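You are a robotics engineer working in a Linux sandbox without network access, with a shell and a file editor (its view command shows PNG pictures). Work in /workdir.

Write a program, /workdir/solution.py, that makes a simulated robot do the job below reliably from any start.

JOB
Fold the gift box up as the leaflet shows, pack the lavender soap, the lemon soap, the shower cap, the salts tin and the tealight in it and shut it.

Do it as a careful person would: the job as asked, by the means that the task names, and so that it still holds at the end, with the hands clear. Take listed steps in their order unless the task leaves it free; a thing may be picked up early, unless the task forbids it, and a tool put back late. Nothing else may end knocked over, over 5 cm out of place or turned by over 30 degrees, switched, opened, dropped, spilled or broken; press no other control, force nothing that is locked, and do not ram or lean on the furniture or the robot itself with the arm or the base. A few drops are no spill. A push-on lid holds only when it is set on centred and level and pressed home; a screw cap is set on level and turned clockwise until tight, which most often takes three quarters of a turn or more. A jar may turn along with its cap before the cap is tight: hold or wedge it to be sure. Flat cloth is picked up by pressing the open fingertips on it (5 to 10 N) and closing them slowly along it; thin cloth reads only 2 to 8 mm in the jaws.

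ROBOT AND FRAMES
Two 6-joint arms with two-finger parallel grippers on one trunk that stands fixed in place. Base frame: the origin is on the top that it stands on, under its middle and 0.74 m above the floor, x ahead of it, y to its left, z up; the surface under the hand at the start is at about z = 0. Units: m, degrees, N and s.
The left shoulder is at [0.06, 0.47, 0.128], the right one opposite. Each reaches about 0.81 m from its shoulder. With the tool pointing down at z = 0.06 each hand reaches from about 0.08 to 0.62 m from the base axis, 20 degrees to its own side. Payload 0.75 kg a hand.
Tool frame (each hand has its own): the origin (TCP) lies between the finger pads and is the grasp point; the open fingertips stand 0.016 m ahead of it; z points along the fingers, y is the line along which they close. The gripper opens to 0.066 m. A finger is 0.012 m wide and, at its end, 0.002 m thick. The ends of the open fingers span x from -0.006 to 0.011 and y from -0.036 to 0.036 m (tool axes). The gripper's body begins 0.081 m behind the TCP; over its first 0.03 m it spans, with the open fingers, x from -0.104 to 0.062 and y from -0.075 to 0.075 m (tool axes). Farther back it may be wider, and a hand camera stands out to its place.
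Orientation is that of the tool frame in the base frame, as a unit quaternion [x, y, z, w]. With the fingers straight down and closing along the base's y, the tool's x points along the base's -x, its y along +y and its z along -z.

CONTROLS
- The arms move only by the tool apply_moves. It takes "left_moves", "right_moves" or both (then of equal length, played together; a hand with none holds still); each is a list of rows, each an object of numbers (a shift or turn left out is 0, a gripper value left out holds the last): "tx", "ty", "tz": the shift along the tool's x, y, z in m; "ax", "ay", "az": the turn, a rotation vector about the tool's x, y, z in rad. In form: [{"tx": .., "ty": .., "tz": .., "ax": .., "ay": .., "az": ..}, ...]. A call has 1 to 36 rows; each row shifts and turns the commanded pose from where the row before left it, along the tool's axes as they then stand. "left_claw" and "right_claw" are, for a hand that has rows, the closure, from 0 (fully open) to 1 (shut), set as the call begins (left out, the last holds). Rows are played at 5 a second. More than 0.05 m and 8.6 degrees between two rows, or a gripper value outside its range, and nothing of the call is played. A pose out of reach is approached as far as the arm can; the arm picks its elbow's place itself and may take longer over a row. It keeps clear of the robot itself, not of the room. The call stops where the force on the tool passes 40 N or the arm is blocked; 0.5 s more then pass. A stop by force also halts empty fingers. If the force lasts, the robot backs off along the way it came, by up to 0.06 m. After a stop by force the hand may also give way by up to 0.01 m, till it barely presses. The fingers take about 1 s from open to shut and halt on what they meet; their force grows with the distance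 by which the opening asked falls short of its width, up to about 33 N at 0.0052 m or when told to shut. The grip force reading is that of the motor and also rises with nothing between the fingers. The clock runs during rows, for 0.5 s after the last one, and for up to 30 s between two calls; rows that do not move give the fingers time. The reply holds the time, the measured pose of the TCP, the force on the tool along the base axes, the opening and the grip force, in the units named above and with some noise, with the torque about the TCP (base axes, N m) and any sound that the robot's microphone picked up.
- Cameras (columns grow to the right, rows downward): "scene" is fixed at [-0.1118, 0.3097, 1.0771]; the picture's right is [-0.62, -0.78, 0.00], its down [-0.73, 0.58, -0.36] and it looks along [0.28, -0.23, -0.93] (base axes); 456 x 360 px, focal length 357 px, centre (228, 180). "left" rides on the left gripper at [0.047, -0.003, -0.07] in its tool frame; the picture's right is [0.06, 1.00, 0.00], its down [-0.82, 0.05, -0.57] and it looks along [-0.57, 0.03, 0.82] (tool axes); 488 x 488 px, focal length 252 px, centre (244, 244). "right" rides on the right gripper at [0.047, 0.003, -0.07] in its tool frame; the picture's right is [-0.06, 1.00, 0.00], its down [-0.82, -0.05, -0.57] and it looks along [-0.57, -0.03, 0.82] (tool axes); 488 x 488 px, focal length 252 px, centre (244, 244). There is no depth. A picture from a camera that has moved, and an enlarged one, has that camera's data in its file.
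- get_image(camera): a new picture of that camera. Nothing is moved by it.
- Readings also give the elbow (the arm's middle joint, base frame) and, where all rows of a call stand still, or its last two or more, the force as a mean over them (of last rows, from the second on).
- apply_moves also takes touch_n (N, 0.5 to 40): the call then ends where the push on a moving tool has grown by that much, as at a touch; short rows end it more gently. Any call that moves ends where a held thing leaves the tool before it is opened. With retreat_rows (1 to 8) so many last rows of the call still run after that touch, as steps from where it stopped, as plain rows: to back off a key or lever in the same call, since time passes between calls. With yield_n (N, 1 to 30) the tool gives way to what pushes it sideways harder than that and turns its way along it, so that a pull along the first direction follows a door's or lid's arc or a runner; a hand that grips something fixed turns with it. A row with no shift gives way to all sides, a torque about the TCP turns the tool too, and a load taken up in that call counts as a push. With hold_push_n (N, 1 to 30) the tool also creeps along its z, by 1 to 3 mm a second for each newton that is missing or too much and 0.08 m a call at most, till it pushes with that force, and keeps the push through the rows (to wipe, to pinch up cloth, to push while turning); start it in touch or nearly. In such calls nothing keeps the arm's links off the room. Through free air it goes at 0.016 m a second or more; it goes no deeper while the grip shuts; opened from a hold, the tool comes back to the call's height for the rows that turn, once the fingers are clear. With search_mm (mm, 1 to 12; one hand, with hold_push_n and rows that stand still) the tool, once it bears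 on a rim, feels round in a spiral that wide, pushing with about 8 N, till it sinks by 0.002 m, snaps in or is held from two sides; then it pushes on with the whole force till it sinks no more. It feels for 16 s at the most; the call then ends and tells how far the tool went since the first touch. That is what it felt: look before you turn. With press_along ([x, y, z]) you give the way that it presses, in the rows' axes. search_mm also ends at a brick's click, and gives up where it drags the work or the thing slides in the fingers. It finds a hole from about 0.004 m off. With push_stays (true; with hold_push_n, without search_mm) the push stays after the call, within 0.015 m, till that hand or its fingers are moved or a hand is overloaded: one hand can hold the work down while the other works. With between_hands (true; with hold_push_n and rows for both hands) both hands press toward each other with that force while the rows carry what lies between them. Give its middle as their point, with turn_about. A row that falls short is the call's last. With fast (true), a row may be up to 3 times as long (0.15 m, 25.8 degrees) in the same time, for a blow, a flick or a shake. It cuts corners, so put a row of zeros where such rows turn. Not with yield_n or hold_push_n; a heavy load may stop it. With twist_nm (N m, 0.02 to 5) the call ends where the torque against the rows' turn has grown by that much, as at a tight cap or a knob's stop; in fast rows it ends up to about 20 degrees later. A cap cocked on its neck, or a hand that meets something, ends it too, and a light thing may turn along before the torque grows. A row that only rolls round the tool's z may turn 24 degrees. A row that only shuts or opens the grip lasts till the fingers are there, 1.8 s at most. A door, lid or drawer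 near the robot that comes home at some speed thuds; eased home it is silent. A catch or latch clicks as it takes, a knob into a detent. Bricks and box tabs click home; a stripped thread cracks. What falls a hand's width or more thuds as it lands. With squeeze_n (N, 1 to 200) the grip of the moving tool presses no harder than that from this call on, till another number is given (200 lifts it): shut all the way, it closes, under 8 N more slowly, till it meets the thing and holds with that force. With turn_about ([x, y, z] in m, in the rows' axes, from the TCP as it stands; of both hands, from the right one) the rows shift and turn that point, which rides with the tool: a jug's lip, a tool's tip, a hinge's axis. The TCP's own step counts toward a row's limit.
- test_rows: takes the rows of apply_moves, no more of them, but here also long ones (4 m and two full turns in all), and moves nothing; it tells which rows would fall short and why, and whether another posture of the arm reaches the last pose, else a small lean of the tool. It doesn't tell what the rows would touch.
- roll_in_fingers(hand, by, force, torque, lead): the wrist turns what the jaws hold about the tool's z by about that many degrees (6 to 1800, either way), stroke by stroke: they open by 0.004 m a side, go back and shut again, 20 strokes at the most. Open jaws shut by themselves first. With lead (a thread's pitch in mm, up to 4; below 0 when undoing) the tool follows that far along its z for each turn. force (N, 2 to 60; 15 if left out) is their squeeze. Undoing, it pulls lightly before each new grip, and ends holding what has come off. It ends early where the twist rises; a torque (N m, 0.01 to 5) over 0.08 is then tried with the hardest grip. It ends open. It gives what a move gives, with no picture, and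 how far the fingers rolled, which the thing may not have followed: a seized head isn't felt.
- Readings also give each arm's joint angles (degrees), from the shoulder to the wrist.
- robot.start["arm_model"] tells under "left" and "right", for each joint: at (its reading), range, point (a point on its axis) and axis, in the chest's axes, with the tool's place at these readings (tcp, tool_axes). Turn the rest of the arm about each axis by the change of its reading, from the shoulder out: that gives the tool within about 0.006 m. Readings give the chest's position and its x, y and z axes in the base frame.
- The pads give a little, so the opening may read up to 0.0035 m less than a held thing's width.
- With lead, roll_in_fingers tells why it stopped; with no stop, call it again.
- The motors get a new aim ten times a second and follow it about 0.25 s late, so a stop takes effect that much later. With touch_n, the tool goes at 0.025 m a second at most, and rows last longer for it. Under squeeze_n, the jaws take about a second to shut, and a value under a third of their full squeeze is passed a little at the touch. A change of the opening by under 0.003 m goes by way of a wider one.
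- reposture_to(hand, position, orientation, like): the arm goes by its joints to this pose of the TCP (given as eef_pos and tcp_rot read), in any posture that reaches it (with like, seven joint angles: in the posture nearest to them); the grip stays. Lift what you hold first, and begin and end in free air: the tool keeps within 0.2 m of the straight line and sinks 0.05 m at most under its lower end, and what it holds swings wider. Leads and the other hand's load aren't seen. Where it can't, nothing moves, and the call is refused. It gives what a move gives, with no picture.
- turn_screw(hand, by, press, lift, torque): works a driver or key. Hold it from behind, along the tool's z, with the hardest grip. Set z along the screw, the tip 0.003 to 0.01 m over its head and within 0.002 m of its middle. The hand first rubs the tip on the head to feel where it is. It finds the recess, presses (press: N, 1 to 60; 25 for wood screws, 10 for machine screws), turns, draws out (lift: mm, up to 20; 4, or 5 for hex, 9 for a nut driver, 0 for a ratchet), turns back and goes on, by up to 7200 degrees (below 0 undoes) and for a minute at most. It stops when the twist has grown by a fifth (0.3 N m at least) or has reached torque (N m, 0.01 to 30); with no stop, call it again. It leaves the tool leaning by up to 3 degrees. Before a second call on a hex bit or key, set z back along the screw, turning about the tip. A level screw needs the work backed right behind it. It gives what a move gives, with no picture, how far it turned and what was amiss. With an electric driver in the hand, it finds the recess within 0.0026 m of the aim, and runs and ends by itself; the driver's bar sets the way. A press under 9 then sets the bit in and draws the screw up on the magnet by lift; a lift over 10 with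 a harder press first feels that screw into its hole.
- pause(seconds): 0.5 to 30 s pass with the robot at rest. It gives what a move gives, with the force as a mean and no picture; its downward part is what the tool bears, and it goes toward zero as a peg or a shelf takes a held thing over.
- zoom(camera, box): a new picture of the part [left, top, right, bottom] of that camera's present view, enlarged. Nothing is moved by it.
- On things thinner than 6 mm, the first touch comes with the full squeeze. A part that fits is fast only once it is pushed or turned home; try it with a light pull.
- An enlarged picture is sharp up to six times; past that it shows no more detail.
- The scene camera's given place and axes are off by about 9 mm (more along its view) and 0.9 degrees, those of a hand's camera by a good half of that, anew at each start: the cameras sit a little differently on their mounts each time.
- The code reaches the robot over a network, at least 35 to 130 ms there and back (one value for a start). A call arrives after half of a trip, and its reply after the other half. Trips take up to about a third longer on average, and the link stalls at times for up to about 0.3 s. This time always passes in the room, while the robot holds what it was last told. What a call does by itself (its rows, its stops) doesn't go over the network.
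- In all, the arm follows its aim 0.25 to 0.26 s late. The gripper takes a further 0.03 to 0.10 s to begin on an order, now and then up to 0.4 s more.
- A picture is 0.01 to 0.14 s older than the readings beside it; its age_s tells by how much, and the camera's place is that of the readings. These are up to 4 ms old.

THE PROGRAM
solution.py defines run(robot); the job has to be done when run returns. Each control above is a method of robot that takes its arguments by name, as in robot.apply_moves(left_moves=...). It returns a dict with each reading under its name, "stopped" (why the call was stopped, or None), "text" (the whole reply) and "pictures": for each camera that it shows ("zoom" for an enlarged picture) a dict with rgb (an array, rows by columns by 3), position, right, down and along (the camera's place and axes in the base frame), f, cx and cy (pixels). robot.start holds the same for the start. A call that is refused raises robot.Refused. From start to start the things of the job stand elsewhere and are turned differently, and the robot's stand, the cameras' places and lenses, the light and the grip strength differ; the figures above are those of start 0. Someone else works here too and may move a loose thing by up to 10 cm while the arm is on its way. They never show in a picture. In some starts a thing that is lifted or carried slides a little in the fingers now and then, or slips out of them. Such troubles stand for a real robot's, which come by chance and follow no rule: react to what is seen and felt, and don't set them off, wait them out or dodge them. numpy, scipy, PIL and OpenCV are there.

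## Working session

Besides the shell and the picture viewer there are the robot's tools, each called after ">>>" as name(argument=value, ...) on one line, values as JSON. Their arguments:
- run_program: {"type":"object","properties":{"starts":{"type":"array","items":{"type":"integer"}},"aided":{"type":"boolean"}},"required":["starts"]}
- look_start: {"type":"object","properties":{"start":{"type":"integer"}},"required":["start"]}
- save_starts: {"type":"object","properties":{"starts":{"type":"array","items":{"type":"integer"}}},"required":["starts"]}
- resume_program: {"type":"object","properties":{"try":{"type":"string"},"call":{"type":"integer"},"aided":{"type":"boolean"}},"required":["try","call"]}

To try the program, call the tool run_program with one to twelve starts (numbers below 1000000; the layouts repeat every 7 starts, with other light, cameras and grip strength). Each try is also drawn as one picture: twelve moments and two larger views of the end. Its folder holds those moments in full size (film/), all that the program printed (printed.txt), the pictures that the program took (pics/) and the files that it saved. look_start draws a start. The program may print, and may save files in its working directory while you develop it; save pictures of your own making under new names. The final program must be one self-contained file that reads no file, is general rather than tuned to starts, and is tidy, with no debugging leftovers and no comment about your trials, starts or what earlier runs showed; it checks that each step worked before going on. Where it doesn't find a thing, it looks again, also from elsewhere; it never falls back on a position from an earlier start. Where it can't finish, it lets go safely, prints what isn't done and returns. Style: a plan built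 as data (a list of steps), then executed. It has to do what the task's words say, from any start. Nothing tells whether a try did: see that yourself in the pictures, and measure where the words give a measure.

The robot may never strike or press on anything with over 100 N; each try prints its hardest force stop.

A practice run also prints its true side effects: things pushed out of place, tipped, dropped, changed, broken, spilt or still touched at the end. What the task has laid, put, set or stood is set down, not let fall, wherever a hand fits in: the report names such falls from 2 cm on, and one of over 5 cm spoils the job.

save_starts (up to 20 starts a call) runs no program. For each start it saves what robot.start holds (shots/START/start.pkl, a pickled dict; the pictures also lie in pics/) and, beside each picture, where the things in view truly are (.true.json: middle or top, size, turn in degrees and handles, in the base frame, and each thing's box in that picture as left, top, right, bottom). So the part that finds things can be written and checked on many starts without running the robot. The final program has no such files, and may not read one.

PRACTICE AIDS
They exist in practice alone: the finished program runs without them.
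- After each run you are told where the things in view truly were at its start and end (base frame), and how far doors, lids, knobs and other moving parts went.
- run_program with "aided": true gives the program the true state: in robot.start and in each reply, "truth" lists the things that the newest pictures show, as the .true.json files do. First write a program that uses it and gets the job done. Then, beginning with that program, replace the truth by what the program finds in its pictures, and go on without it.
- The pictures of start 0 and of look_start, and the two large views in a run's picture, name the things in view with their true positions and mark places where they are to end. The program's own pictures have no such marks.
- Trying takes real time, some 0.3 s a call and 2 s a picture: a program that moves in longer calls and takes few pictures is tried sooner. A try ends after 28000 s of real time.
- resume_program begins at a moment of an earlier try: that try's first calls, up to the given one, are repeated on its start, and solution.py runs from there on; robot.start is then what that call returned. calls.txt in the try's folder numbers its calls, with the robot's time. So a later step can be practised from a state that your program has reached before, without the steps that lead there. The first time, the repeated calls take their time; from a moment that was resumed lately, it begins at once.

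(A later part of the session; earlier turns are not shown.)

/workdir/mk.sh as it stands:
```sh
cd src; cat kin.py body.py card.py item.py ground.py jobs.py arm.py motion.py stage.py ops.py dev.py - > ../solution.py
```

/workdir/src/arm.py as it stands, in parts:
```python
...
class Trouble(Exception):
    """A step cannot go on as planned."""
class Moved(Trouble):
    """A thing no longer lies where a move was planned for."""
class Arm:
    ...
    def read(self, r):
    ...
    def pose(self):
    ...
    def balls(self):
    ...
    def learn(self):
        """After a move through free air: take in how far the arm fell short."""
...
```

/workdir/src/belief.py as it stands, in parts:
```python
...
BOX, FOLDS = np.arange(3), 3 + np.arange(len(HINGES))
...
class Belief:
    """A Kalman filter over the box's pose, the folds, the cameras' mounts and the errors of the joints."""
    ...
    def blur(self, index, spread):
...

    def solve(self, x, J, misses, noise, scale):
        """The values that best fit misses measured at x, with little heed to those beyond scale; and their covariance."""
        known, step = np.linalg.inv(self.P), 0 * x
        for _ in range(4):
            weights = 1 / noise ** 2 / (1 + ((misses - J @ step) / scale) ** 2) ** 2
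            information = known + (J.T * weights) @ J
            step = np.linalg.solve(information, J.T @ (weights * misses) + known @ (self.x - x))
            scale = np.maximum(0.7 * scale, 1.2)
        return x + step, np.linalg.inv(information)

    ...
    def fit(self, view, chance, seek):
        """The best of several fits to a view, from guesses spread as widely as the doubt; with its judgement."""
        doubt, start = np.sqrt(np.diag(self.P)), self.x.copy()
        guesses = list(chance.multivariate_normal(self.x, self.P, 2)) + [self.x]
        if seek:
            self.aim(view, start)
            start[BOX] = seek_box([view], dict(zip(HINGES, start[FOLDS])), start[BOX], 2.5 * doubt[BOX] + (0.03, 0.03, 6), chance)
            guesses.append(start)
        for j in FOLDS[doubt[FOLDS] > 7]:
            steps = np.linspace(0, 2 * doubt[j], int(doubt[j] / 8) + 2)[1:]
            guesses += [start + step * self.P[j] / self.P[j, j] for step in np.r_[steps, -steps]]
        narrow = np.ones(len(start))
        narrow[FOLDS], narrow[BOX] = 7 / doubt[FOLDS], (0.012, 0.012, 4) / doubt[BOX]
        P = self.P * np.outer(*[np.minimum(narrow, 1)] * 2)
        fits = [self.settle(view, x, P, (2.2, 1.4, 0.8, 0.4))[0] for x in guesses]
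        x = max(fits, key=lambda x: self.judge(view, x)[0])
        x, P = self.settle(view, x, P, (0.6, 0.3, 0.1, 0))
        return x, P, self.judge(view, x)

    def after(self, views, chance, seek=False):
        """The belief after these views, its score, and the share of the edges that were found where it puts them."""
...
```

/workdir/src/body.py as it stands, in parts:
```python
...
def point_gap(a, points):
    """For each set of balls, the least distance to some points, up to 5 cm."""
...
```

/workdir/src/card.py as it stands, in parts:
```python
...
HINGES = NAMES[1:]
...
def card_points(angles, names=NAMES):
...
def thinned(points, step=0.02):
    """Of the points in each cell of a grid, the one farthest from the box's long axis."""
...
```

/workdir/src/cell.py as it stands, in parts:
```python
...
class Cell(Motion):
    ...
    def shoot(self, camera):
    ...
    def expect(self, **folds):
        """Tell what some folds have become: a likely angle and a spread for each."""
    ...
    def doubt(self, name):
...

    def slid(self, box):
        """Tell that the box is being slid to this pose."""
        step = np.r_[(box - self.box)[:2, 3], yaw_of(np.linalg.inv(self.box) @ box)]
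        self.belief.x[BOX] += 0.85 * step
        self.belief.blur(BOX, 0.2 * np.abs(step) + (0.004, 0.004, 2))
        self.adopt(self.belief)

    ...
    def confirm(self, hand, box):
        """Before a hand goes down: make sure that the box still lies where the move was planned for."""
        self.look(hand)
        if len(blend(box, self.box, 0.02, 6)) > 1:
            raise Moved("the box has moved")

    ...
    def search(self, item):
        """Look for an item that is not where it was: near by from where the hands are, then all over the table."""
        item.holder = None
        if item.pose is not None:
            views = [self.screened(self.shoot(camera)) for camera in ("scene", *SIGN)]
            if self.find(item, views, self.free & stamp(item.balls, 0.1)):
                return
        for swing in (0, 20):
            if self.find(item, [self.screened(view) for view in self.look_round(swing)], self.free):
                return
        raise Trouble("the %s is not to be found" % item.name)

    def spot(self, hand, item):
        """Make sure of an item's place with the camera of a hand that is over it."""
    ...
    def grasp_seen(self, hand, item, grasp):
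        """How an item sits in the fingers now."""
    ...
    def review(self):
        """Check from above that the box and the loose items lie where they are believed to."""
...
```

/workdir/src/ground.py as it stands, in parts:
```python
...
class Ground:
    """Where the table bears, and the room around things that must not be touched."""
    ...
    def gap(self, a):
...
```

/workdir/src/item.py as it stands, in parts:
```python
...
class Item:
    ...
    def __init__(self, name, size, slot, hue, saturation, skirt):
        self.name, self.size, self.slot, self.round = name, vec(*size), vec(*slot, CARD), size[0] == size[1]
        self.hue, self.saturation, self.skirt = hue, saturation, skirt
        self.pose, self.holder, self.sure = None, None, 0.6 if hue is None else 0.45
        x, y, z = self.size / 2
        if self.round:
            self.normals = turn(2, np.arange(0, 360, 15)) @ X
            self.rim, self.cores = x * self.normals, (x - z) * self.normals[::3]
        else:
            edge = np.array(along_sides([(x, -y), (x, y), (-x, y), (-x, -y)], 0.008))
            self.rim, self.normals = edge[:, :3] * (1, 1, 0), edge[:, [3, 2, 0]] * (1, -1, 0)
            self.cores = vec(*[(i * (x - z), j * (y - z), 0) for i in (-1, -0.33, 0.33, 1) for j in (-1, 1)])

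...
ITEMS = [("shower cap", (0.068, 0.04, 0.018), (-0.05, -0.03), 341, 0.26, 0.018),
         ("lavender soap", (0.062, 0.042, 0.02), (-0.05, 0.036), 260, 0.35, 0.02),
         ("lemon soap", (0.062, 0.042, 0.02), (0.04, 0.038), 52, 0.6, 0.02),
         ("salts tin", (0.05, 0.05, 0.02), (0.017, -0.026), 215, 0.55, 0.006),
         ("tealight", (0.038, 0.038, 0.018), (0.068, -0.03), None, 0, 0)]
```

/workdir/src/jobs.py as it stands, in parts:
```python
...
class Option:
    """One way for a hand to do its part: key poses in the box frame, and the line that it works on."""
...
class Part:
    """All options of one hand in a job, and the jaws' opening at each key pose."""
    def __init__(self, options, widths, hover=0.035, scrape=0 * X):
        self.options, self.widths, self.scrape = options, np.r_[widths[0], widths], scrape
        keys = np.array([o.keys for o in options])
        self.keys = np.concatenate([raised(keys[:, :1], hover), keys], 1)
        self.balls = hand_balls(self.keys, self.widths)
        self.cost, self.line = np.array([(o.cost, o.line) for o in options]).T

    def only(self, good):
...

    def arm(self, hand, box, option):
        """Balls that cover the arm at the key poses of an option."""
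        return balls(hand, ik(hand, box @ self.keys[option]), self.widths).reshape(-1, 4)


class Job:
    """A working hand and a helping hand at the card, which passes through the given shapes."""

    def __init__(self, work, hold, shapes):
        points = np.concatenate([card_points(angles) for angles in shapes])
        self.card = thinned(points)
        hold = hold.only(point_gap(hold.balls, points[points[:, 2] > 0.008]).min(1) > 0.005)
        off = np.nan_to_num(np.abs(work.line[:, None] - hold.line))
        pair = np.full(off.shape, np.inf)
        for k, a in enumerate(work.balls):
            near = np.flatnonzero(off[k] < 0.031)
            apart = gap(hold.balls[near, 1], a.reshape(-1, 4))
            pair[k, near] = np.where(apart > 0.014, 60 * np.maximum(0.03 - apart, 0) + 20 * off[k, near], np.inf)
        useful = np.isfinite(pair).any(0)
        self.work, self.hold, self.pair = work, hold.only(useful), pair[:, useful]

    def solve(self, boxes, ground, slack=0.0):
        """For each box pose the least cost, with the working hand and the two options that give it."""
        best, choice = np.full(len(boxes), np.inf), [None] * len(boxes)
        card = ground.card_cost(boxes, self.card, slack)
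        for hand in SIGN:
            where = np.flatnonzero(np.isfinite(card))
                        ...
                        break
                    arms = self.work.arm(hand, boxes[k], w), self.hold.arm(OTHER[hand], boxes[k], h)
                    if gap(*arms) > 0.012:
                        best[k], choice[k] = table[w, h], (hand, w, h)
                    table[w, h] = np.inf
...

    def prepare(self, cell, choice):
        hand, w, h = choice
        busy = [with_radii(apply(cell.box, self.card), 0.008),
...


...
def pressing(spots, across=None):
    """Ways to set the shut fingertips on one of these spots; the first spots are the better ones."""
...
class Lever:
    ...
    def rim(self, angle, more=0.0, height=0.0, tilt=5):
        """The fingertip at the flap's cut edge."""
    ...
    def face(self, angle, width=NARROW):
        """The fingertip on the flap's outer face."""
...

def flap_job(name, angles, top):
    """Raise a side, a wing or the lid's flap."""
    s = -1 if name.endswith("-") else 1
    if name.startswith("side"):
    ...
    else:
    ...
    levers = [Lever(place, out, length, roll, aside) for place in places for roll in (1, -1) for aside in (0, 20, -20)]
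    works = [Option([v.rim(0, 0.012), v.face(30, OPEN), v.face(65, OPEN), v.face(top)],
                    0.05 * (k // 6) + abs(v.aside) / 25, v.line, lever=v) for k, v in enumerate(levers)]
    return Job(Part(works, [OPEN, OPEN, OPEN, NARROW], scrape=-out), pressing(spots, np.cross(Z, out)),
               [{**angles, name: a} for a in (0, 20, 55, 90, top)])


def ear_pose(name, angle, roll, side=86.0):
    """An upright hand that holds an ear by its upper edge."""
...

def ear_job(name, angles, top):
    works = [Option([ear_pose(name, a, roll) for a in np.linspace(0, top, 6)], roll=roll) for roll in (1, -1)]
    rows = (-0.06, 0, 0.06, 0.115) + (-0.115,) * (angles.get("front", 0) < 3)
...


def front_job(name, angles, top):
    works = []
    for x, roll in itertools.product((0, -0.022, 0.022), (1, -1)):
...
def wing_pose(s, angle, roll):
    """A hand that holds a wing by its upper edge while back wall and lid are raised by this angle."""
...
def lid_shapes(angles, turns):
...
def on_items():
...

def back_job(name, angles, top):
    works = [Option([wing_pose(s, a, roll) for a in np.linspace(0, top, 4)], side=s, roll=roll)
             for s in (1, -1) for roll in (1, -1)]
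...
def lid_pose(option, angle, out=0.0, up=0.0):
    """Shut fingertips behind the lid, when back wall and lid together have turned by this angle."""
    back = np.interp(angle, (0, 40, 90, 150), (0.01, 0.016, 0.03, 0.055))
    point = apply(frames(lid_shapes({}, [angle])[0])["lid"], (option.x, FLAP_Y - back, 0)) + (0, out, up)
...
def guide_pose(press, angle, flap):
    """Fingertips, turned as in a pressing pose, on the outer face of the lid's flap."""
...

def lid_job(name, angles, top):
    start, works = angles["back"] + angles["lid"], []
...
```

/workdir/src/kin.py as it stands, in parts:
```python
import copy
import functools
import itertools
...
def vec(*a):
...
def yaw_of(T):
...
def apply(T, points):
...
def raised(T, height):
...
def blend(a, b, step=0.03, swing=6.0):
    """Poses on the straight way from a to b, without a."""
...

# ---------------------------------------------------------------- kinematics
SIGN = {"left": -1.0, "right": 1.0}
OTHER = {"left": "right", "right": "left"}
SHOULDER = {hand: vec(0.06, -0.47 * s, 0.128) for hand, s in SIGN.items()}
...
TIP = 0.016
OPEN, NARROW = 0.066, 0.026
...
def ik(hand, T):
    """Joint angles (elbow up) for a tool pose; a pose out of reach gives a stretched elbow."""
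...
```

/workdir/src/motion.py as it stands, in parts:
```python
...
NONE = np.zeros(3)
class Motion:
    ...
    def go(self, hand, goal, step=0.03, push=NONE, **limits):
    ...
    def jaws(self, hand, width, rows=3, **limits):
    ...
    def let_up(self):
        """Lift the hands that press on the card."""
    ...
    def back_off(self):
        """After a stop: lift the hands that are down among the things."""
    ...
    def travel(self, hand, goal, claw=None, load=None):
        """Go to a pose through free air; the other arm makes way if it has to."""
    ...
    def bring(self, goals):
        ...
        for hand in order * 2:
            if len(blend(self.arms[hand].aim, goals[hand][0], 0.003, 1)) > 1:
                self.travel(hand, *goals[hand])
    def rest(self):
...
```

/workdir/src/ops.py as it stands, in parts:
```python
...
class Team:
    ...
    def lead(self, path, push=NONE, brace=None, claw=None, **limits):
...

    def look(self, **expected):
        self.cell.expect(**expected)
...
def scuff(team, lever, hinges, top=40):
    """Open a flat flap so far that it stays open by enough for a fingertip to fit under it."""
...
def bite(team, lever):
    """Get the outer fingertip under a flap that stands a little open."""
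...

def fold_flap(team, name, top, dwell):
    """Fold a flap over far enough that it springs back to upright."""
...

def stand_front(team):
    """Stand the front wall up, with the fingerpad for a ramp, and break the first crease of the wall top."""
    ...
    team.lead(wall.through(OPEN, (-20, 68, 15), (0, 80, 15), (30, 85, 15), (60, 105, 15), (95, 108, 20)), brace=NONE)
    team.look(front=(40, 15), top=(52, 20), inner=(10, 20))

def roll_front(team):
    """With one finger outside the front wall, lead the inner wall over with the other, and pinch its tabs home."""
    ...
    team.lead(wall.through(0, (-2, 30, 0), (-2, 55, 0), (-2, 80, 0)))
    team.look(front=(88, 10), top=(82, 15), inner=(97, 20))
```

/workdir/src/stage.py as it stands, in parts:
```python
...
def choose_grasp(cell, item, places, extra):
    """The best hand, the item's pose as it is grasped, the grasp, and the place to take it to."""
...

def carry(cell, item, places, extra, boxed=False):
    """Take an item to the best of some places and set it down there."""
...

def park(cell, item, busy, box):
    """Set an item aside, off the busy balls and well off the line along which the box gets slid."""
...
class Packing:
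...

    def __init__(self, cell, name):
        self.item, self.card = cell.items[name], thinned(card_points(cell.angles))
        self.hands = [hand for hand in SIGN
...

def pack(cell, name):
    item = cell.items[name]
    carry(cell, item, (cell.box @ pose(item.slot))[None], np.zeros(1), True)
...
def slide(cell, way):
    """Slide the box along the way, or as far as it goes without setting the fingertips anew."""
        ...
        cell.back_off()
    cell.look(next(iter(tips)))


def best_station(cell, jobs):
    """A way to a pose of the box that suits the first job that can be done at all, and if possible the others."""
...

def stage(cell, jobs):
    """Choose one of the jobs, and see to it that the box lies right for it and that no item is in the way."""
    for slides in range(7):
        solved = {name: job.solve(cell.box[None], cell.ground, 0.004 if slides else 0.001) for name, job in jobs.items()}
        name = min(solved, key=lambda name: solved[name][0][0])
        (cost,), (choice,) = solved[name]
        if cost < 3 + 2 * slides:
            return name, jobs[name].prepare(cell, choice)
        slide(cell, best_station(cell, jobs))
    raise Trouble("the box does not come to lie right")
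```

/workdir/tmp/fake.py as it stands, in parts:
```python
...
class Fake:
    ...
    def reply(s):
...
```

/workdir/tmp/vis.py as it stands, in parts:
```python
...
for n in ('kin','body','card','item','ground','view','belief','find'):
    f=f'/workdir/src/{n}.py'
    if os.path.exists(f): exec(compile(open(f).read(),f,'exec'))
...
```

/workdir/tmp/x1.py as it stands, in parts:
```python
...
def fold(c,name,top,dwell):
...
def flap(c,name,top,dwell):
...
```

```bash
cd /workdir; cat > tmp/sub.py <<'E'
def sub(f,a,b,n=1):
    f='/workdir/src/'+f+'.py'; s=open(f).read(); assert a in s,(f,a); open(f,'w').write(s.replace(a,b) if n==0 else s.replace(a,b,n))
def between(f,a,b,new):
    f='/workdir/src/'+f+'.py'; s=open(f).read(); i=s.index(a); j=s.index(b,i+1) if b else len(s); open(f,'w').write(s[:i]+new+s[j:])
E
python3 - <<'E'
exec(open('/workdir/tmp/sub.py').read())
sub('kin','import copy\n','import collections\nimport contextlib\nimport copy\n')
sub('kin','''

# ---------------------------------------------------------------- kinematics''','''

def close_to(a, b, distance, degrees):
    return len(blend(a, b, distance, degrees)) == 1


# ---------------------------------------------------------------- kinematics''')
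sub('cell','if len(blend(box, self.box, 0.02, 6)) > 1:','if not close_to(box, self.box, 0.02, 6):')
sub('motion','if len(blend(self.arms[hand].aim, goals[hand][0], 0.003, 1)) > 1:','if not close_to(self.arms[hand].aim, goals[hand][0], 0.003, 1):')
sub('cell','''    def slid(self''','''    def measure(self, *names):
        """Look with one camera after the other, and then from the resting pose, till these folds are known well."""
        for k, camera in enumerate(("scene", *SIGN, "scene")):
            if max(map(self.doubt, names)) < 3.5:
                return
            if k == 3:
                self.rest()
            self.look(camera)

    def slid(self''')
sub('belief','''            guesses += [start + step * self.P[j] / self.P[j, j] for step in np.r_[steps, -steps]]
''','''            guesses += [start + step * self.P[j] / self.P[j, j] for step in np.r_[steps, -steps] if -25 < start[j] + step < 175]
''')
# ---- jobs
sub('jobs','''        self.options, self.widths, self.scrape = options, np.r_[widths[0], widths], scrape
''','''        if not options:
            raise Trouble("there is no room for the fingers")
        self.options, self.widths, self.scrape = options, np.r_[widths[0], widths], scrape
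''')
sub('jobs','''    def arm(self, hand, box, option):
        """Balls that cover the arm at the key poses of an option."""
        return balls(hand, ik(hand, box @ self.keys[option]), self.widths).reshape(-1, 4)
''','''    def arm(self, hand, box, option, keys=slice(None)):
        """Balls that cover the arm at the key poses of an option."""
        return balls(hand, ik(hand, box @ self.keys[option, keys]), self.widths[keys]).reshape(-1, 4)
''')
between('jobs','class Job:','    def solve','''class Job:
    """A working hand and a helping hand at the card, which passes through the given shapes.

    Each phase names the key poses of the one hand and of the other that are taken at the same time."""

    def __init__(self, work, hold, shapes, phases=((slice(None), slice(2)),)):
        points = np.concatenate([card_points(angles) for angles in shapes])
        self.card, self.phases = thinned(points), phases
        hold = hold.only(point_gap(hold.balls[:, :2], points[points[:, 2] > 0.008]).min(1) > 0.005)
        off = np.nan_to_num(np.abs(work.line[:, None] - hold.line))
        pair = np.full(off.shape, np.inf)
        for k, a in enumerate(work.balls):
            near = np.flatnonzero(off[k] < 0.031)
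            apart = np.min([gap(hold.balls[near, h][:, -1], a[w].reshape(-1, 4)) for w, h in phases], 0)
            pair[k, near] = np.where(apart > 0.014, 60 * np.maximum(0.03 - apart, 0) + 20 * off[k, near], np.inf)
        useful = np.isfinite(pair).any(0)
        self.work, self.hold, self.pair = work, hold.only(useful), pair[:, useful]

''')
sub('jobs','''                    arms = self.work.arm(hand, boxes[k], w), self.hold.arm(OTHER[hand], boxes[k], h)
                    if gap(*arms) > 0.012:
''','''                    if all(gap(self.work.arm(hand, boxes[k], w, a), self.hold.arm(OTHER[hand], boxes[k], h, b)) > 0.012
                           for a, b in self.phases):
''')
sub('jobs','''def flap_job(name, angles, top):
    """Raise a side, a wing or the lid's flap."""
''','''def flap_job(cell, fold):
    """Raise a side, a wing or the lid's flap."""
    name, angles, top = fold.name, cell.angles, fold.top
''')
sub('jobs','''    works = [Option([v.rim(0, 0.012), v.face(30, OPEN), v.face(65, OPEN), v.face(top)],
                    0.05 * (k // 6) + abs(v.aside) / 25, v.line, lever=v) for k, v in enumerate(levers)]
    return Job(Part(works, [OPEN, OPEN, OPEN, NARROW], scrape=-out), pressing(spots, np.cross(Z, out)),
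''','''    works = [Option([v.rim(0, 0.012) if angles[name] < 45 else v.face(30, OPEN), v.face(30, OPEN), v.face(65, OPEN), v.face(top)],
                    0.05 * (k // 6) + abs(v.aside) / 25, v.line, lever=v) for k, v in enumerate(levers)]
    return Job(Part(works, [OPEN, OPEN, OPEN, NARROW], scrape=-out * (angles[name] < 4)), pressing(spots, np.cross(Z, out)),
''')
sub('jobs','def ear_job(name, angles, top):\n','def ear_job(cell, fold):\n    name, angles, top = fold.name, cell.angles, fold.top\n')
sub('jobs','def front_job(name, angles, top):\n    works = []','def front_job(cell, fold):\n    angles, works = cell.angles, []')
sub('jobs','def back_job(name, angles, top):\n','def back_job(cell, fold):\n    angles, top = cell.angles, fold.top\n')
sub('jobs','np.interp(angle, (0, 40, 90, 150), (0.01, 0.016, 0.03, 0.055))','np.interp(angle, (0, 40, 90, 135, 150, 165, 182), (0.01, 0.016, 0.03, 0.04, 0.06, 0.072, 0.076))')
between('jobs','def lid_job',None,'''def guide_wait(press):
    return pose((0, -0.07, 0.012)) @ guide_pose(press, 155, 50)


def lid_job(cell, fold):
    start, works = cell.angles["back"] + cell.angles["lid"], []
    for x, (roll, tilt) in itertools.product((0, 0.04, -0.04), ((-1, 30), (-1, 38), (1, 38))):
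        way = Option([], x=x, roll=roll, tilt=tilt)
        keys = [lid_pose(way, start, 0.048, 0.02), lid_pose(way, start, 0.04, -0.018)]
        keys += [lid_pose(way, a) for a in (50, 80, 105, 135, 160, fold.top)]
        works.append(Option(keys, 5 * abs(x) + 0.1 * roll + 0.1, x=x, roll=roll, tilt=tilt))
    holds = [Option([T, guide_wait(T), guide_pose(T, 160, 104)], option.cost)
             for option in on_items().options for T in option.keys if T[1, 2] > 0.5]
    return Job(Part(works, [0] * 8), Part(holds, [0] * 3), lid_shapes(cell.angles, (start, 60, 90, 105)),
               ((slice(6), slice(2)), (slice(7, 8), slice(2, 4))))
''')
# ---- stage
between('stage','def carry(','def park(','''def grips(cell, hand, item):
    return abs(cell.arms[hand].width - item.size[1]) < 0.007


def set_down(cell, hand, item, place, grasp):
    goal = place @ grasp
    cell.go(hand, raised(goal, 0.015), 0.02, carrying=True)
    cell.go(hand, goal, 0.005, -1.5 * Z, carrying=True)
    cell.jaws(hand, item.size[1] + 0.01)
    item.pose = place
    cell.go(hand, raised(goal, 0.065), 0.02)


def carry(cell, item, places, extra, boxed=False):
    """Take an item to the best of some places and set it down there; if that fails, put it back or find it again."""
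    cell.let_up()
    for _ in range(4):
        hand, start, grasp, place = choose_grasp(cell, item, places, extra)
        hover, box = raised(start @ grasp, 0.06), cell.box
        cell.travel(hand, hover, OPEN)
        cell.spot(hand, item)
        start = pose(item.pose[:3, 3], (start if item.round else item.pose)[:3, :3])
        if close_to(hover, raised(start @ grasp, 0.06), 0.02, 20) and close_to(hover, cell.arms[hand].aim, 0.02, 5):
            break
    else:
        raise Trouble("the %s does not stay put" % item.name)
    cell.go(hand, raised(start @ grasp, 0.03))
    cell.go(hand, start @ grasp, 0.01)
    cell.jaws(hand, 0, 6, squeeze_n=16)
    try:
        if not grips(cell, hand, item):
            raise Trouble("the %s is not in the fingers" % item.name)
        cell.travel(hand, raised(place @ grasp, 0.065), load=item)
        if not grips(cell, hand, item):
            raise Trouble("the %s has slipped out" % item.name)
        grasp = cell.grasp_seen(hand, item, grasp)
        if boxed and not close_to(box, cell.box, 0.025, 8):
            raise Moved("the box has moved")
        set_down(cell, hand, item, cell.box @ np.linalg.inv(box) @ place if boxed else place, grasp)
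    except Trouble:
        cell.jaws(hand, 0)
        if grips(cell, hand, item):
            cell.travel(hand, raised(start @ grasp, 0.065), load=item)
            set_down(cell, hand, item, start, grasp)
        else:
            item.pose = pose(cell.arms[hand].pose[:3, 3] * (1, 1, 0))
            cell.jaws(hand, OPEN)
            cell.back_off()
            cell.search(item)
        raise
    cell.spot(hand, item)


''')
sub('stage','''    def __init__(self, cell, name):
        self.item, self.card = cell.items[name], thinned''','''    def __init__(self, cell, load):
        self.item, self.card = cell.items[load.name], thinned''')
sub('stage','''def pack(cell, name):
    item = cell.items[name]''','''def pack(cell, load):
    item = cell.items[load.name]''')
sub('stage',"    def prepare(self, cell, choice):\n        return cell","    def prepare(self, cell, choice):\n        return cell")
sub('stage',"    cell.look(next(iter(tips)))\n","    cell.look(next(iter(tips)), True)\n")
sub('item',"self.pose, self.holder, self.sure = None, None, 0.6","self.pose, self.sure = None, 0.6")
sub('cell',"        item.holder = None\n","")
between('stage','def stage(',None,'''def stage(cell, jobs):
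    """Choose one of the jobs, and see to it that the box lies right for it and that no item is in the way."""
    for slides in range(7):
        solved = {part: job.solve(cell.box[None], cell.ground, 0.004 if slides else 0.001) for part, job in jobs.items()}
        part = min(solved, key=lambda part: solved[part][0][0])
        (cost,), (choice,) = solved[part]
        if cost < 3 + 2 * slides:
            return part, jobs[part].prepare(cell, choice)
        slide(cell, best_station(cell, jobs))
    raise Trouble("the box does not come to lie right")
''')
# ---- ops
sub('ops','''    def look(self, **expected):''','''    @contextlib.contextmanager
    def pinching(self, force):
        self.cell.jaws(self.hand, 0, squeeze_n=force)
        try:
            yield
        finally:
            self.cell.jaws(self.hand, NARROW)

    def look(self, **expected):''')
between('ops','def fold_flap','def stand_front','''def fold_flap(team, fold):
    """Fold a flap over far enough that it springs back to where it is wanted."""
    cell, lever, name, top = team.cell, team.work.lever, fold.name, fold.top
    if cell.angles[name] < 45:
        if cell.angles[name] < 6:
            scuff(team, lever, [name])
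        bite(team, lever)
        team.lead([lever.face(a, OPEN) for a in (13, 26, 39, 52, 65)], -3 * lever.out)
    else:
        team.lead([lever.face(a, OPEN) for a in (30, 42, 54, 65)], -2 * lever.out, NONE)
    team.lead([lever.face(65, width) for width in np.linspace(OPEN, NARROW, 4)[1:]], -2 * lever.out, claw=NARROW)
    team.lead([lever.face(a) for a in np.linspace(65, top, 9)[1:]], -2 * lever.out)
    cell.wait(fold.dwell)
    back = min(fold.rest[0] - 3, 80)
    team.lead([lever.face(a) for a in np.linspace(top, back, 6)[1:]] + [raised(lever.face(back - 10), 0.035)])
    team.look(**{name: (np.mean(fold.rest), 15)})


def tuck_ear(team, fold):
    """Take an ear by its upper edge and turn it in far enough that it springs back to square."""
    cell, roll, name = team.cell, team.work.roll, fold.name
    start = max(cell.angles[name], -15)
    top = fold.top if start < 90 else 70

    def swing(a, b):
        return [ear_pose(name, angle, roll) for angle in np.linspace(a, b, int(abs(b - a) / 8) + 2)[1:]]
    grip = ear_pose(name, start, roll, cell.angles["side" + name[-1]])
    team.lead(blend(team.place(), raised(grip, 0.035)) + [raised(grip, height) for height in (0.024, 0.012, 0)])
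    with team.pinching(200):
        team.lead(swing(start, top))
        cell.wait(fold.dwell)
        team.lead(swing(top, 88))
    team.lead([raised(ear_pose(name, 88, roll), height) for height in (0.02, 0.04)])
    team.look(**{name: (85, 12)})


def crease_back(team, fold):
    """Lift the lid by a wing, so that it is the back wall's crease that bends, and let it down again."""
    cell, side, roll = team.cell, team.work.side, team.work.roll
    team.lead([raised(wing_pose(side, 0, roll), height) for height in (0.035, 0.024, 0.012, 0)])
    with team.pinching(20):
        team.lead([wing_pose(side, a, roll) for a in np.linspace(3, fold.top, 10)], brace=NONE)
        cell.wait(fold.dwell)
        team.lead([wing_pose(side, a, roll) for a in np.linspace(fold.top, 25, 6)[1:]])
    team.lead([pose(vec(0, -0.2, 1) * height) @ wing_pose(side, 25, roll) for height in (0.02, 0.04, 0.06)])
    team.look(back=(18, 10), lid=(1, 4))


''')
sub('ops','team.look(front=(40, 15), top=(52, 20), inner=(10, 20))','team.look(front=(50, 15), top=(48, 6), inner=(8, 6))')
sub('ops','''    team.look(front=(88, 10), top=(82, 15), inner=(97, 20))
''','''    if cell.clicks > clicks:
        team.look(front=(89, 5), top=(81, 3), inner=(99, 3))
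    else:
        team.look(front=(70, 18), top=(55, 6), inner=(85, 25))


def fold_front(team, fold):
    if team.cell.angles["front"] < 25:
        stand_front(team)
    roll_front(team)


def shut_lid(team, fold):
    """Swing back wall and lid over; the helping hand holds the box down at first, and then guides the flap in."""
    cell, way, press = team.cell, team.work, team.hold.keys[0]
    start = cell.angles["back"] + cell.angles["lid"]

    def swing(a, b):
        return [lid_pose(way, angle) for angle in np.linspace(a, b, int((b - a) / 7) + 2)[1:]]

    def guide(*path):
        cell.play({team.holder: [cell.box @ T for T in path]})
    approach = (0.048, 0.02), (0.044, 0), (0.04, -0.018), (0.02, -0.018), (0.004, -0.016), (0, -0.008), (0, 0)
    team.lead([lid_pose(way, start, *offset) for offset in approach], brace=NONE)
    team.lead(swing(start, 105))
    guide(pose((0, -0.025, 0.055)) @ press, guide_wait(press))
    for a, b in ((105, 135), (135, 155)):
        team.lead(swing(a, b))
        cell.arms[team.hand].learn()
        cell.belief.blur(BOX, (0.006, 0.006, 2))
        cell.expect(back=(88, 4), lid=(b - 90, 9))
        cell.look(team.holder)
    team.lead([lid_pose(way, 155)])
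    guide(*[guide_pose(press, 155, flap) for flap in (45, 60, 72, 84, 94, 104)])
    cell.play({team.hand: [cell.box @ lid_pose(way, a) for a in (158, 161, 164, 167)],
               team.holder: [cell.box @ guide_pose(press, a, 104) for a in (158, 161, 164, 167)]})
    team.lead([lid_pose(way, 170)])
    guide(pose((0, -0.02, 0.008)) @ guide_pose(press, 167, 104), guide_wait(press))
    team.lead([lid_pose(way, a) for a in (174, 178, fold.top)], -5 * Z)
    cell.wait(fold.dwell)
    team.lead([raised(lid_pose(way, fold.top), height) for height in (0.005, 0.02, 0.05, 0.08)])
    cell.expect(back=(88, 5), lid=(85, 15), flap=(87, 3))
    cell.look(team.holder)
''')
E
cat > src/plan.py <<'E'


# ---------------------------------------------------------------- the plan
class Fold(collections.namedtuple("Fold", "name top dwell rest")):
    """A crease, how far it is bent and for how many seconds, and between which angles it has to come to rest."""

    def done(self, cell):
        return self.rest[0] < cell.angles[self.name] < self.rest[1]

    def check(self, cell, upset):
        if upset:
            cell.belief.blur(FOLDS[HINGES.index(self.name)], 45)
        cell.measure(self.name)


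class Load(collections.namedtuple("Load", "name")):
    """An item that has to lie in the box."""

    def done(self, cell):
        return cell.items[self.name].pose is not None and cell.holds(cell.items[self.name])

    def check(self, cell, upset):
        pass


def both(name, *settings):
    return [Fold(name + side, *settings) for side in "+-"]


Step = collections.namedtuple("Step", "title job action parts")
PLAN = [
    Step("fold both sides up", flap_job, fold_flap, both("side", 158, 11, (81, 100))),
    Step("turn the four ears in", ear_job, tuck_ear, both("front ear", 152, 3, (70, 98)) + both("back ear", 165, 6, (70, 102))),
    Step("stand the front wall up and roll it over", front_job, fold_front, [Fold("front", 90, 0, (82, 100))]),
    Step("fold the lid's wings and flap up", flap_job, fold_flap, both("wing", 160, 7, (86, 110)) + [Fold("flap", 98, 4, (50, 85))]),
    Step("pack the five items", Packing, pack, [Load(row[0]) for row in ITEMS]),
    Step("raise the back wall", back_job, crease_back, [Fold("back", 60, 3, (10, 100))]),
    Step("shut the lid", lid_job, shut_lid, [Fold("lid", 182, 8, (86, 105))]),
]
RETRIES = 6


def perform(cell, step):
    """Do the parts of a step in the handiest order, till each is seen to be done."""
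    for _ in range(len(step.parts) + RETRIES):
        part = None
        try:
            cell.review()
            part, hands = stage(cell, {part: step.job(cell, part) for part in step.parts if not part.done(cell)})
            step.action(hands, part)
            part.check(cell, False)
        except Trouble as trouble:
            print("%s: %s" % (step.title, trouble))
            cell.back_off()
            if part:
                part.check(cell, True)
        if all(part.done(cell) for part in step.parts):
            return
    raise Trouble("it did not work in %d more tries" % RETRIES)


def run(robot):
    cell, steps = Cell(robot), list(PLAN)
    try:
        cell.survey()
        while steps:
            perform(cell, steps[0])
            steps.pop(0)
        print("The box is folded, packed and shut.")
    except (Trouble, robot.Refused) as trouble:
        print("Stopped (%s). Not done: %s." % (trouble, "; ".join(step.title for step in steps)))
    with contextlib.suppress(Trouble, robot.Refused):
        cell.back_off()
        cell.rest()
E
cat > src/dev.py <<'E'


import pickle, time, json, os, traceback
np.set_printoptions(precision=4,suppress=True,linewidth=160)
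def say(*a):
    with open('log.txt','a') as f: print(*a,file=f)
print=lambda *a,_p=print:(_p(*a),say('!!!',*a))
def r1(v,k=1000,d=1): return ' '.join('%g'%x for x in np.round(np.asarray(v)*k,d)+0)
class Counter:
    def __init__(s,robot,n=0): s.r=robot; s.n=n; s.start=robot.start; s.Refused=robot.Refused; s.truth={}; s.pics=0; s.fresh={}
    def __getattr__(s,k):
        def f(**kw):
            out=getattr(s.r,k)(**kw); s.n+=1
            if k=='get_image':
                s.fresh={x['name']:x for x in out.get('truth') or []}; s.truth.update(s.fresh)
                pickle.dump((kw['camera'],out['pictures'][kw['camera']],s.fresh),open('pic%d.pkl'%s.n,'wb'))
            return out
        return f
def hinge_truth(T):
    seen={}
    for k,x in T.items():
        if k.startswith('gift box ') and 'now' in x:
            k=k[9:].replace('lid ','').replace('wall top','top').replace(' wall','')
            seen[k[6:]+'+' if k.startswith('right') else k[5:]+'-' if k.startswith('left') else k]=x['now']
    return seen
Base=Cell
def load(robot,run,n):
    c=Cell(robot); d=pickle.load(open('/workdir/runs/%s/st%d.pkl'%(run,n),'rb')); c.__dict__.update(d); c.robot.n=n
    c.ground,c.free=pickle.load(open('/workdir/runs/%s/ground.pkl'%run,'rb')); c.ground=Ground(*c.ground); c.keep()
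    c.belief=Belief.__new__(Belief); c.belief.__dict__.update(d['belief'])
    for k in ('arms','items'):
        cls=Arm if k=='arms' else Item
        for name,v in d[k].items(): o=cls.__new__(cls); o.__dict__.update(v); getattr(c,k)[name]=o
    return c
_G=Ground.__init__
def _g(s,table,height): _G(s,table,height); s.maps=(table,height)
Ground.__init__=_g
class Cell(Base):
    def __init__(s,robot): Base.__init__(s,Counter(robot)); s.t0=time.time()
    def keep(s): pickle.dump((s.ground.maps,s.free),open('ground.pkl','wb'))
    def save(s,tag=''):
        d=dict(arms={h:a.__dict__ for h,a in s.arms.items()},items={h:a.__dict__ for h,a in s.items.items()},belief=s.belief.__dict__,box=s.box,angles=s.angles,clicks=s.clicks)
        pickle.dump(d,open('st%d.pkl'%s.robot.n,'wb'))
    def survey(s):
        Base.survey(s); s.keep(); s.save(); say('SURVEY',s.robot.n,'cpu%.0f'%time.process_time(),s.boxerr(),*[s.itemerr(i) for i in s.items.values()])
    def boxerr(s):
        t=s.robot.fresh.get('gift box'); out='box %s %.0f'%(r1(s.box[:2,3],d=0),yaw_of(s.box))
        if t: out+=' e(%s %.1f)'%(r1(s.box[:2,3]-t['centre'][:2],d=0),(yaw_of(s.box)-t['yaw']+180)%360-180)+(' TILT %s'%t['tilt'] if t.get('tilt',0)>1.5 else '')
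        return out
    def itemerr(s,i):
        t=s.robot.truth.get(i.name)
        if i.pose is None or not t: return i.name[:3]+('?' if i.pose is None else '')
        return '%s(%s %.0f)'%(i.name[:3],r1(i.pose[:3,3]+i.size[2]/2*Z-t['centre'],d=0),0 if i.round else (yaw_of(i.pose)-t['yaw']+90)%180-90)
    def play(s,paths,push=None,*a,**k):
        q0={h:s.arms[h].q for h in paths}
        try: Base.play(s,paths,push,*a,**k)
        finally:
            for h in paths:
                A=s.arms[h]; T=A.pose; B=s.box[:3,:3].T
                say(' ',s.robot.n,h[0],'t%.0f'%s.reply['t'],'at',r1(apply(np.linalg.inv(s.box),apply(T,TIP*Z)),d=0),'err',r1(B@(T-paths[h][-1])[:3,3]),'F',r1(B@A.force,1,0),'w%.1f'%(A.width*1000),s.reply['stopped'] or '','CLICK'*s.reply['text'].count('click'),'THUD'*s.reply['text'].count('thud'),'REACH'*('out of reach' in s.reply['text']))
                if not A.push.any() and not s.reply['stopped']:
                    with open('track.txt','a') as f: f.write(json.dumps([h,s.robot.n,A.q.tolist(),A.goal.tolist(),ik(h,A.command).tolist(),A.bias.tolist(),q0[h].tolist(),ik(h,paths[h][max(-2,-len(paths[h]))]).tolist(),A.offset.tolist(),len(paths[h]),float(T[2,3])])+'\n')
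            s.save()
    def wait(s,t): Base.wait(s,t); s.save()
    def look(s,cam,seek=False):
        old=dict(s.angles); t=time.process_time(); n=s.robot.n; s.save(); v=Base.look(s,cam,seek); T=hinge_truth(s.robot.fresh)
        say(' *',s.robot.n,cam,'x%d'%(s.robot.n-n),'%.2f'%LAST[0],s.boxerr(),*['%s=%.0f~%.0f(%s)'%(k,a,s.doubt(k),T.get(k,'')) for k,a in s.angles.items() if abs(a-old.get(k,0))>3 or abs(a-T.get(k,a))>5],'%.0fs'%(time.process_time()-t))
        s.save(); return v
    def sees(s,item,view,spread):
        ok=Base.sees(s,item,view,spread); say(' * sees',ok,'%.2f'%LAST[1],s.itemerr(item)); return ok
    def search(s,item):
        say('SEARCH',item.name,s.itemerr(item)); Base.search(s,item); say('  found %.2f'%LAST[1],s.itemerr(item))
    def slid(s,box): say('SLIDE to',r1(box[:2,3],d=0),round(yaw_of(box))); Base.slid(s,box)
LAST=[0,0]
def _wrap(owner,name,after):
    f=owner[name] if isinstance(owner,dict) else getattr(owner,name)
    def g(*a,**k):
        out=f(*a,**k); after(out,*a); return out
    owner.__setitem__(name,g) if isinstance(owner,dict) else setattr(owner,name,g)
_wrap(Belief,'after',lambda o,*a:LAST.__setitem__(0,o[2]))
_wrap(globals(),'fit_item',lambda o,*a:LAST.__setitem__(1,o[1]))
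_wrap(globals(),'seek_item',lambda o,*a:LAST.__setitem__(1,o[1]))
_wrap(globals(),'stage',lambda o,c,j:say('PART',o[0].name,c.robot.n,'t%.0f'%c.reply['t'],'real%.0f'%(time.time()-c.t0),getattr(o[1],'hand',''),c.boxerr()))
_wrap(globals(),'choose_grasp',lambda o,c,i,*a:say('GRASP',i.name,o[0],'to',r1(o[3][:2,3],d=0)))
_wrap(Fold,'check',lambda o,f,c,u:say('RESULT',f.name,'%.1f~%.1f'%(c.angles[f.name],c.doubt(f.name)),hinge_truth(c.robot.truth).get(f.name),'OK' if f.done(c) else 'NOT DONE'))
_perform=perform
def perform(c,step): say('STEP',step.title,c.robot.n); c.save(); _perform(c,step)
_run=run
def run(robot):
    try: _run(robot)
    except Exception: print(traceback.format_exc()[-900:])
def resume(robot,run,n,first,last=99):
    c=load(robot,run,n)
    try:
        for step in PLAN[first:last]: perform(c,step)
    except Exception: print(traceback.format_exc()[-900:])
E
echo 'cd /workdir/src; cat kin.py body.py card.py item.py ground.py arm.py jobs.py motion.py stage.py ops.py view.py belief.py find.py cell.py plan.py > ../final.py; cat ../final.py dev.py - > ../solution.py' > mk.sh
sh mk.sh </dev/null; python3 -m pyflakes final.py 2>&1 | head; python3 -c "exec(open('solution.py').read())"; wc final.py
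```

```text
python3.13: No module named pyflakes
  2086  12901 101954 final.py
```

```bash
cd /workdir; cat > tmp/t8.py <<'E'
import os; os.environ['OPENBLAS_NUM_THREADS']='1'
import pickle,sys,time
exec(compile(open('/workdir/final.py').read(),'/workdir/final.py','exec'))
class R: pass
for n in map(int,sys.argv[1:]):
    d=pickle.load(open(f'/workdir/runs/077_start{n}/survey.pkl','rb')); r=R(); r.start=d['start']; c=Cell(r); T={t['name']:t for e in d['log'] for t in e['truth']}
    def lr(swing=0):
        V=[]
        for e in d['log']:
            r.get_image=lambda camera:dict(pictures={camera:e['pic']})
            for h in SIGN: c.arms[h].q=e['q'][h]
            V.append(c.shoot(e['cam']))
        if swing: print('again')
        return V[-1:]+V[:-1]
    c.look_round=lr; t=time.time(); c.survey(); b=T['gift box']
    print(n,np.round((c.box[:2,3]-b['centre'][:2])*1000),round(yaw_of(c.box)-b['yaw'],1),[None if i.pose is None else round(1000*np.linalg.norm(i.pose[:2,3]-T[i.name]['centre'][:2])) for i in c.items.values()],'%.0fs'%(time.time()-t),flush=True)
E
python3 tmp/t8.py 0 1 2 3 4 > /tmp/o1 2>&1 & python3 tmp/t8.py 5 6 7 10 16; wait; cat /tmp/o1
```

```text
5 [ 1. -1.] -0.3 [3, 2, 1, 1, 1] 23s
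6 [ 4. -2.] 0.6 [6, 6, 6, 4, 3] 22s
7 [ 3. -3.] 0.6 [7, 7, 6, 6, 6] 21s
10 [ 6. -1.] -0.7 [11, 10, 9, 8, 10] 24s
16 [1. 4.] 0.6 [4, 4, 5, 4, 5] 32s
0 [ 2. -2.] 0.6 [6, 5, 6, 5, 5] 23s
1 [-5. -2.] -0.3 [2, 3, 3, 3, 3] 22s
2 [0. 2.] 0.8 [4, 4, 4, 3, 4] 20s
3 [ 6. -0.] -0.4 [6, 6, 6, 7, 5] 25s
4 [-3. -1.] -0.9 [5, 4, 1, 3, 5] 32s
```

```bash
cd /workdir
df -h /workdir | tail -1; du -sh runs
```

```text
/dev/vda        252G  2.2G   79G   3% /
686M	runs
```

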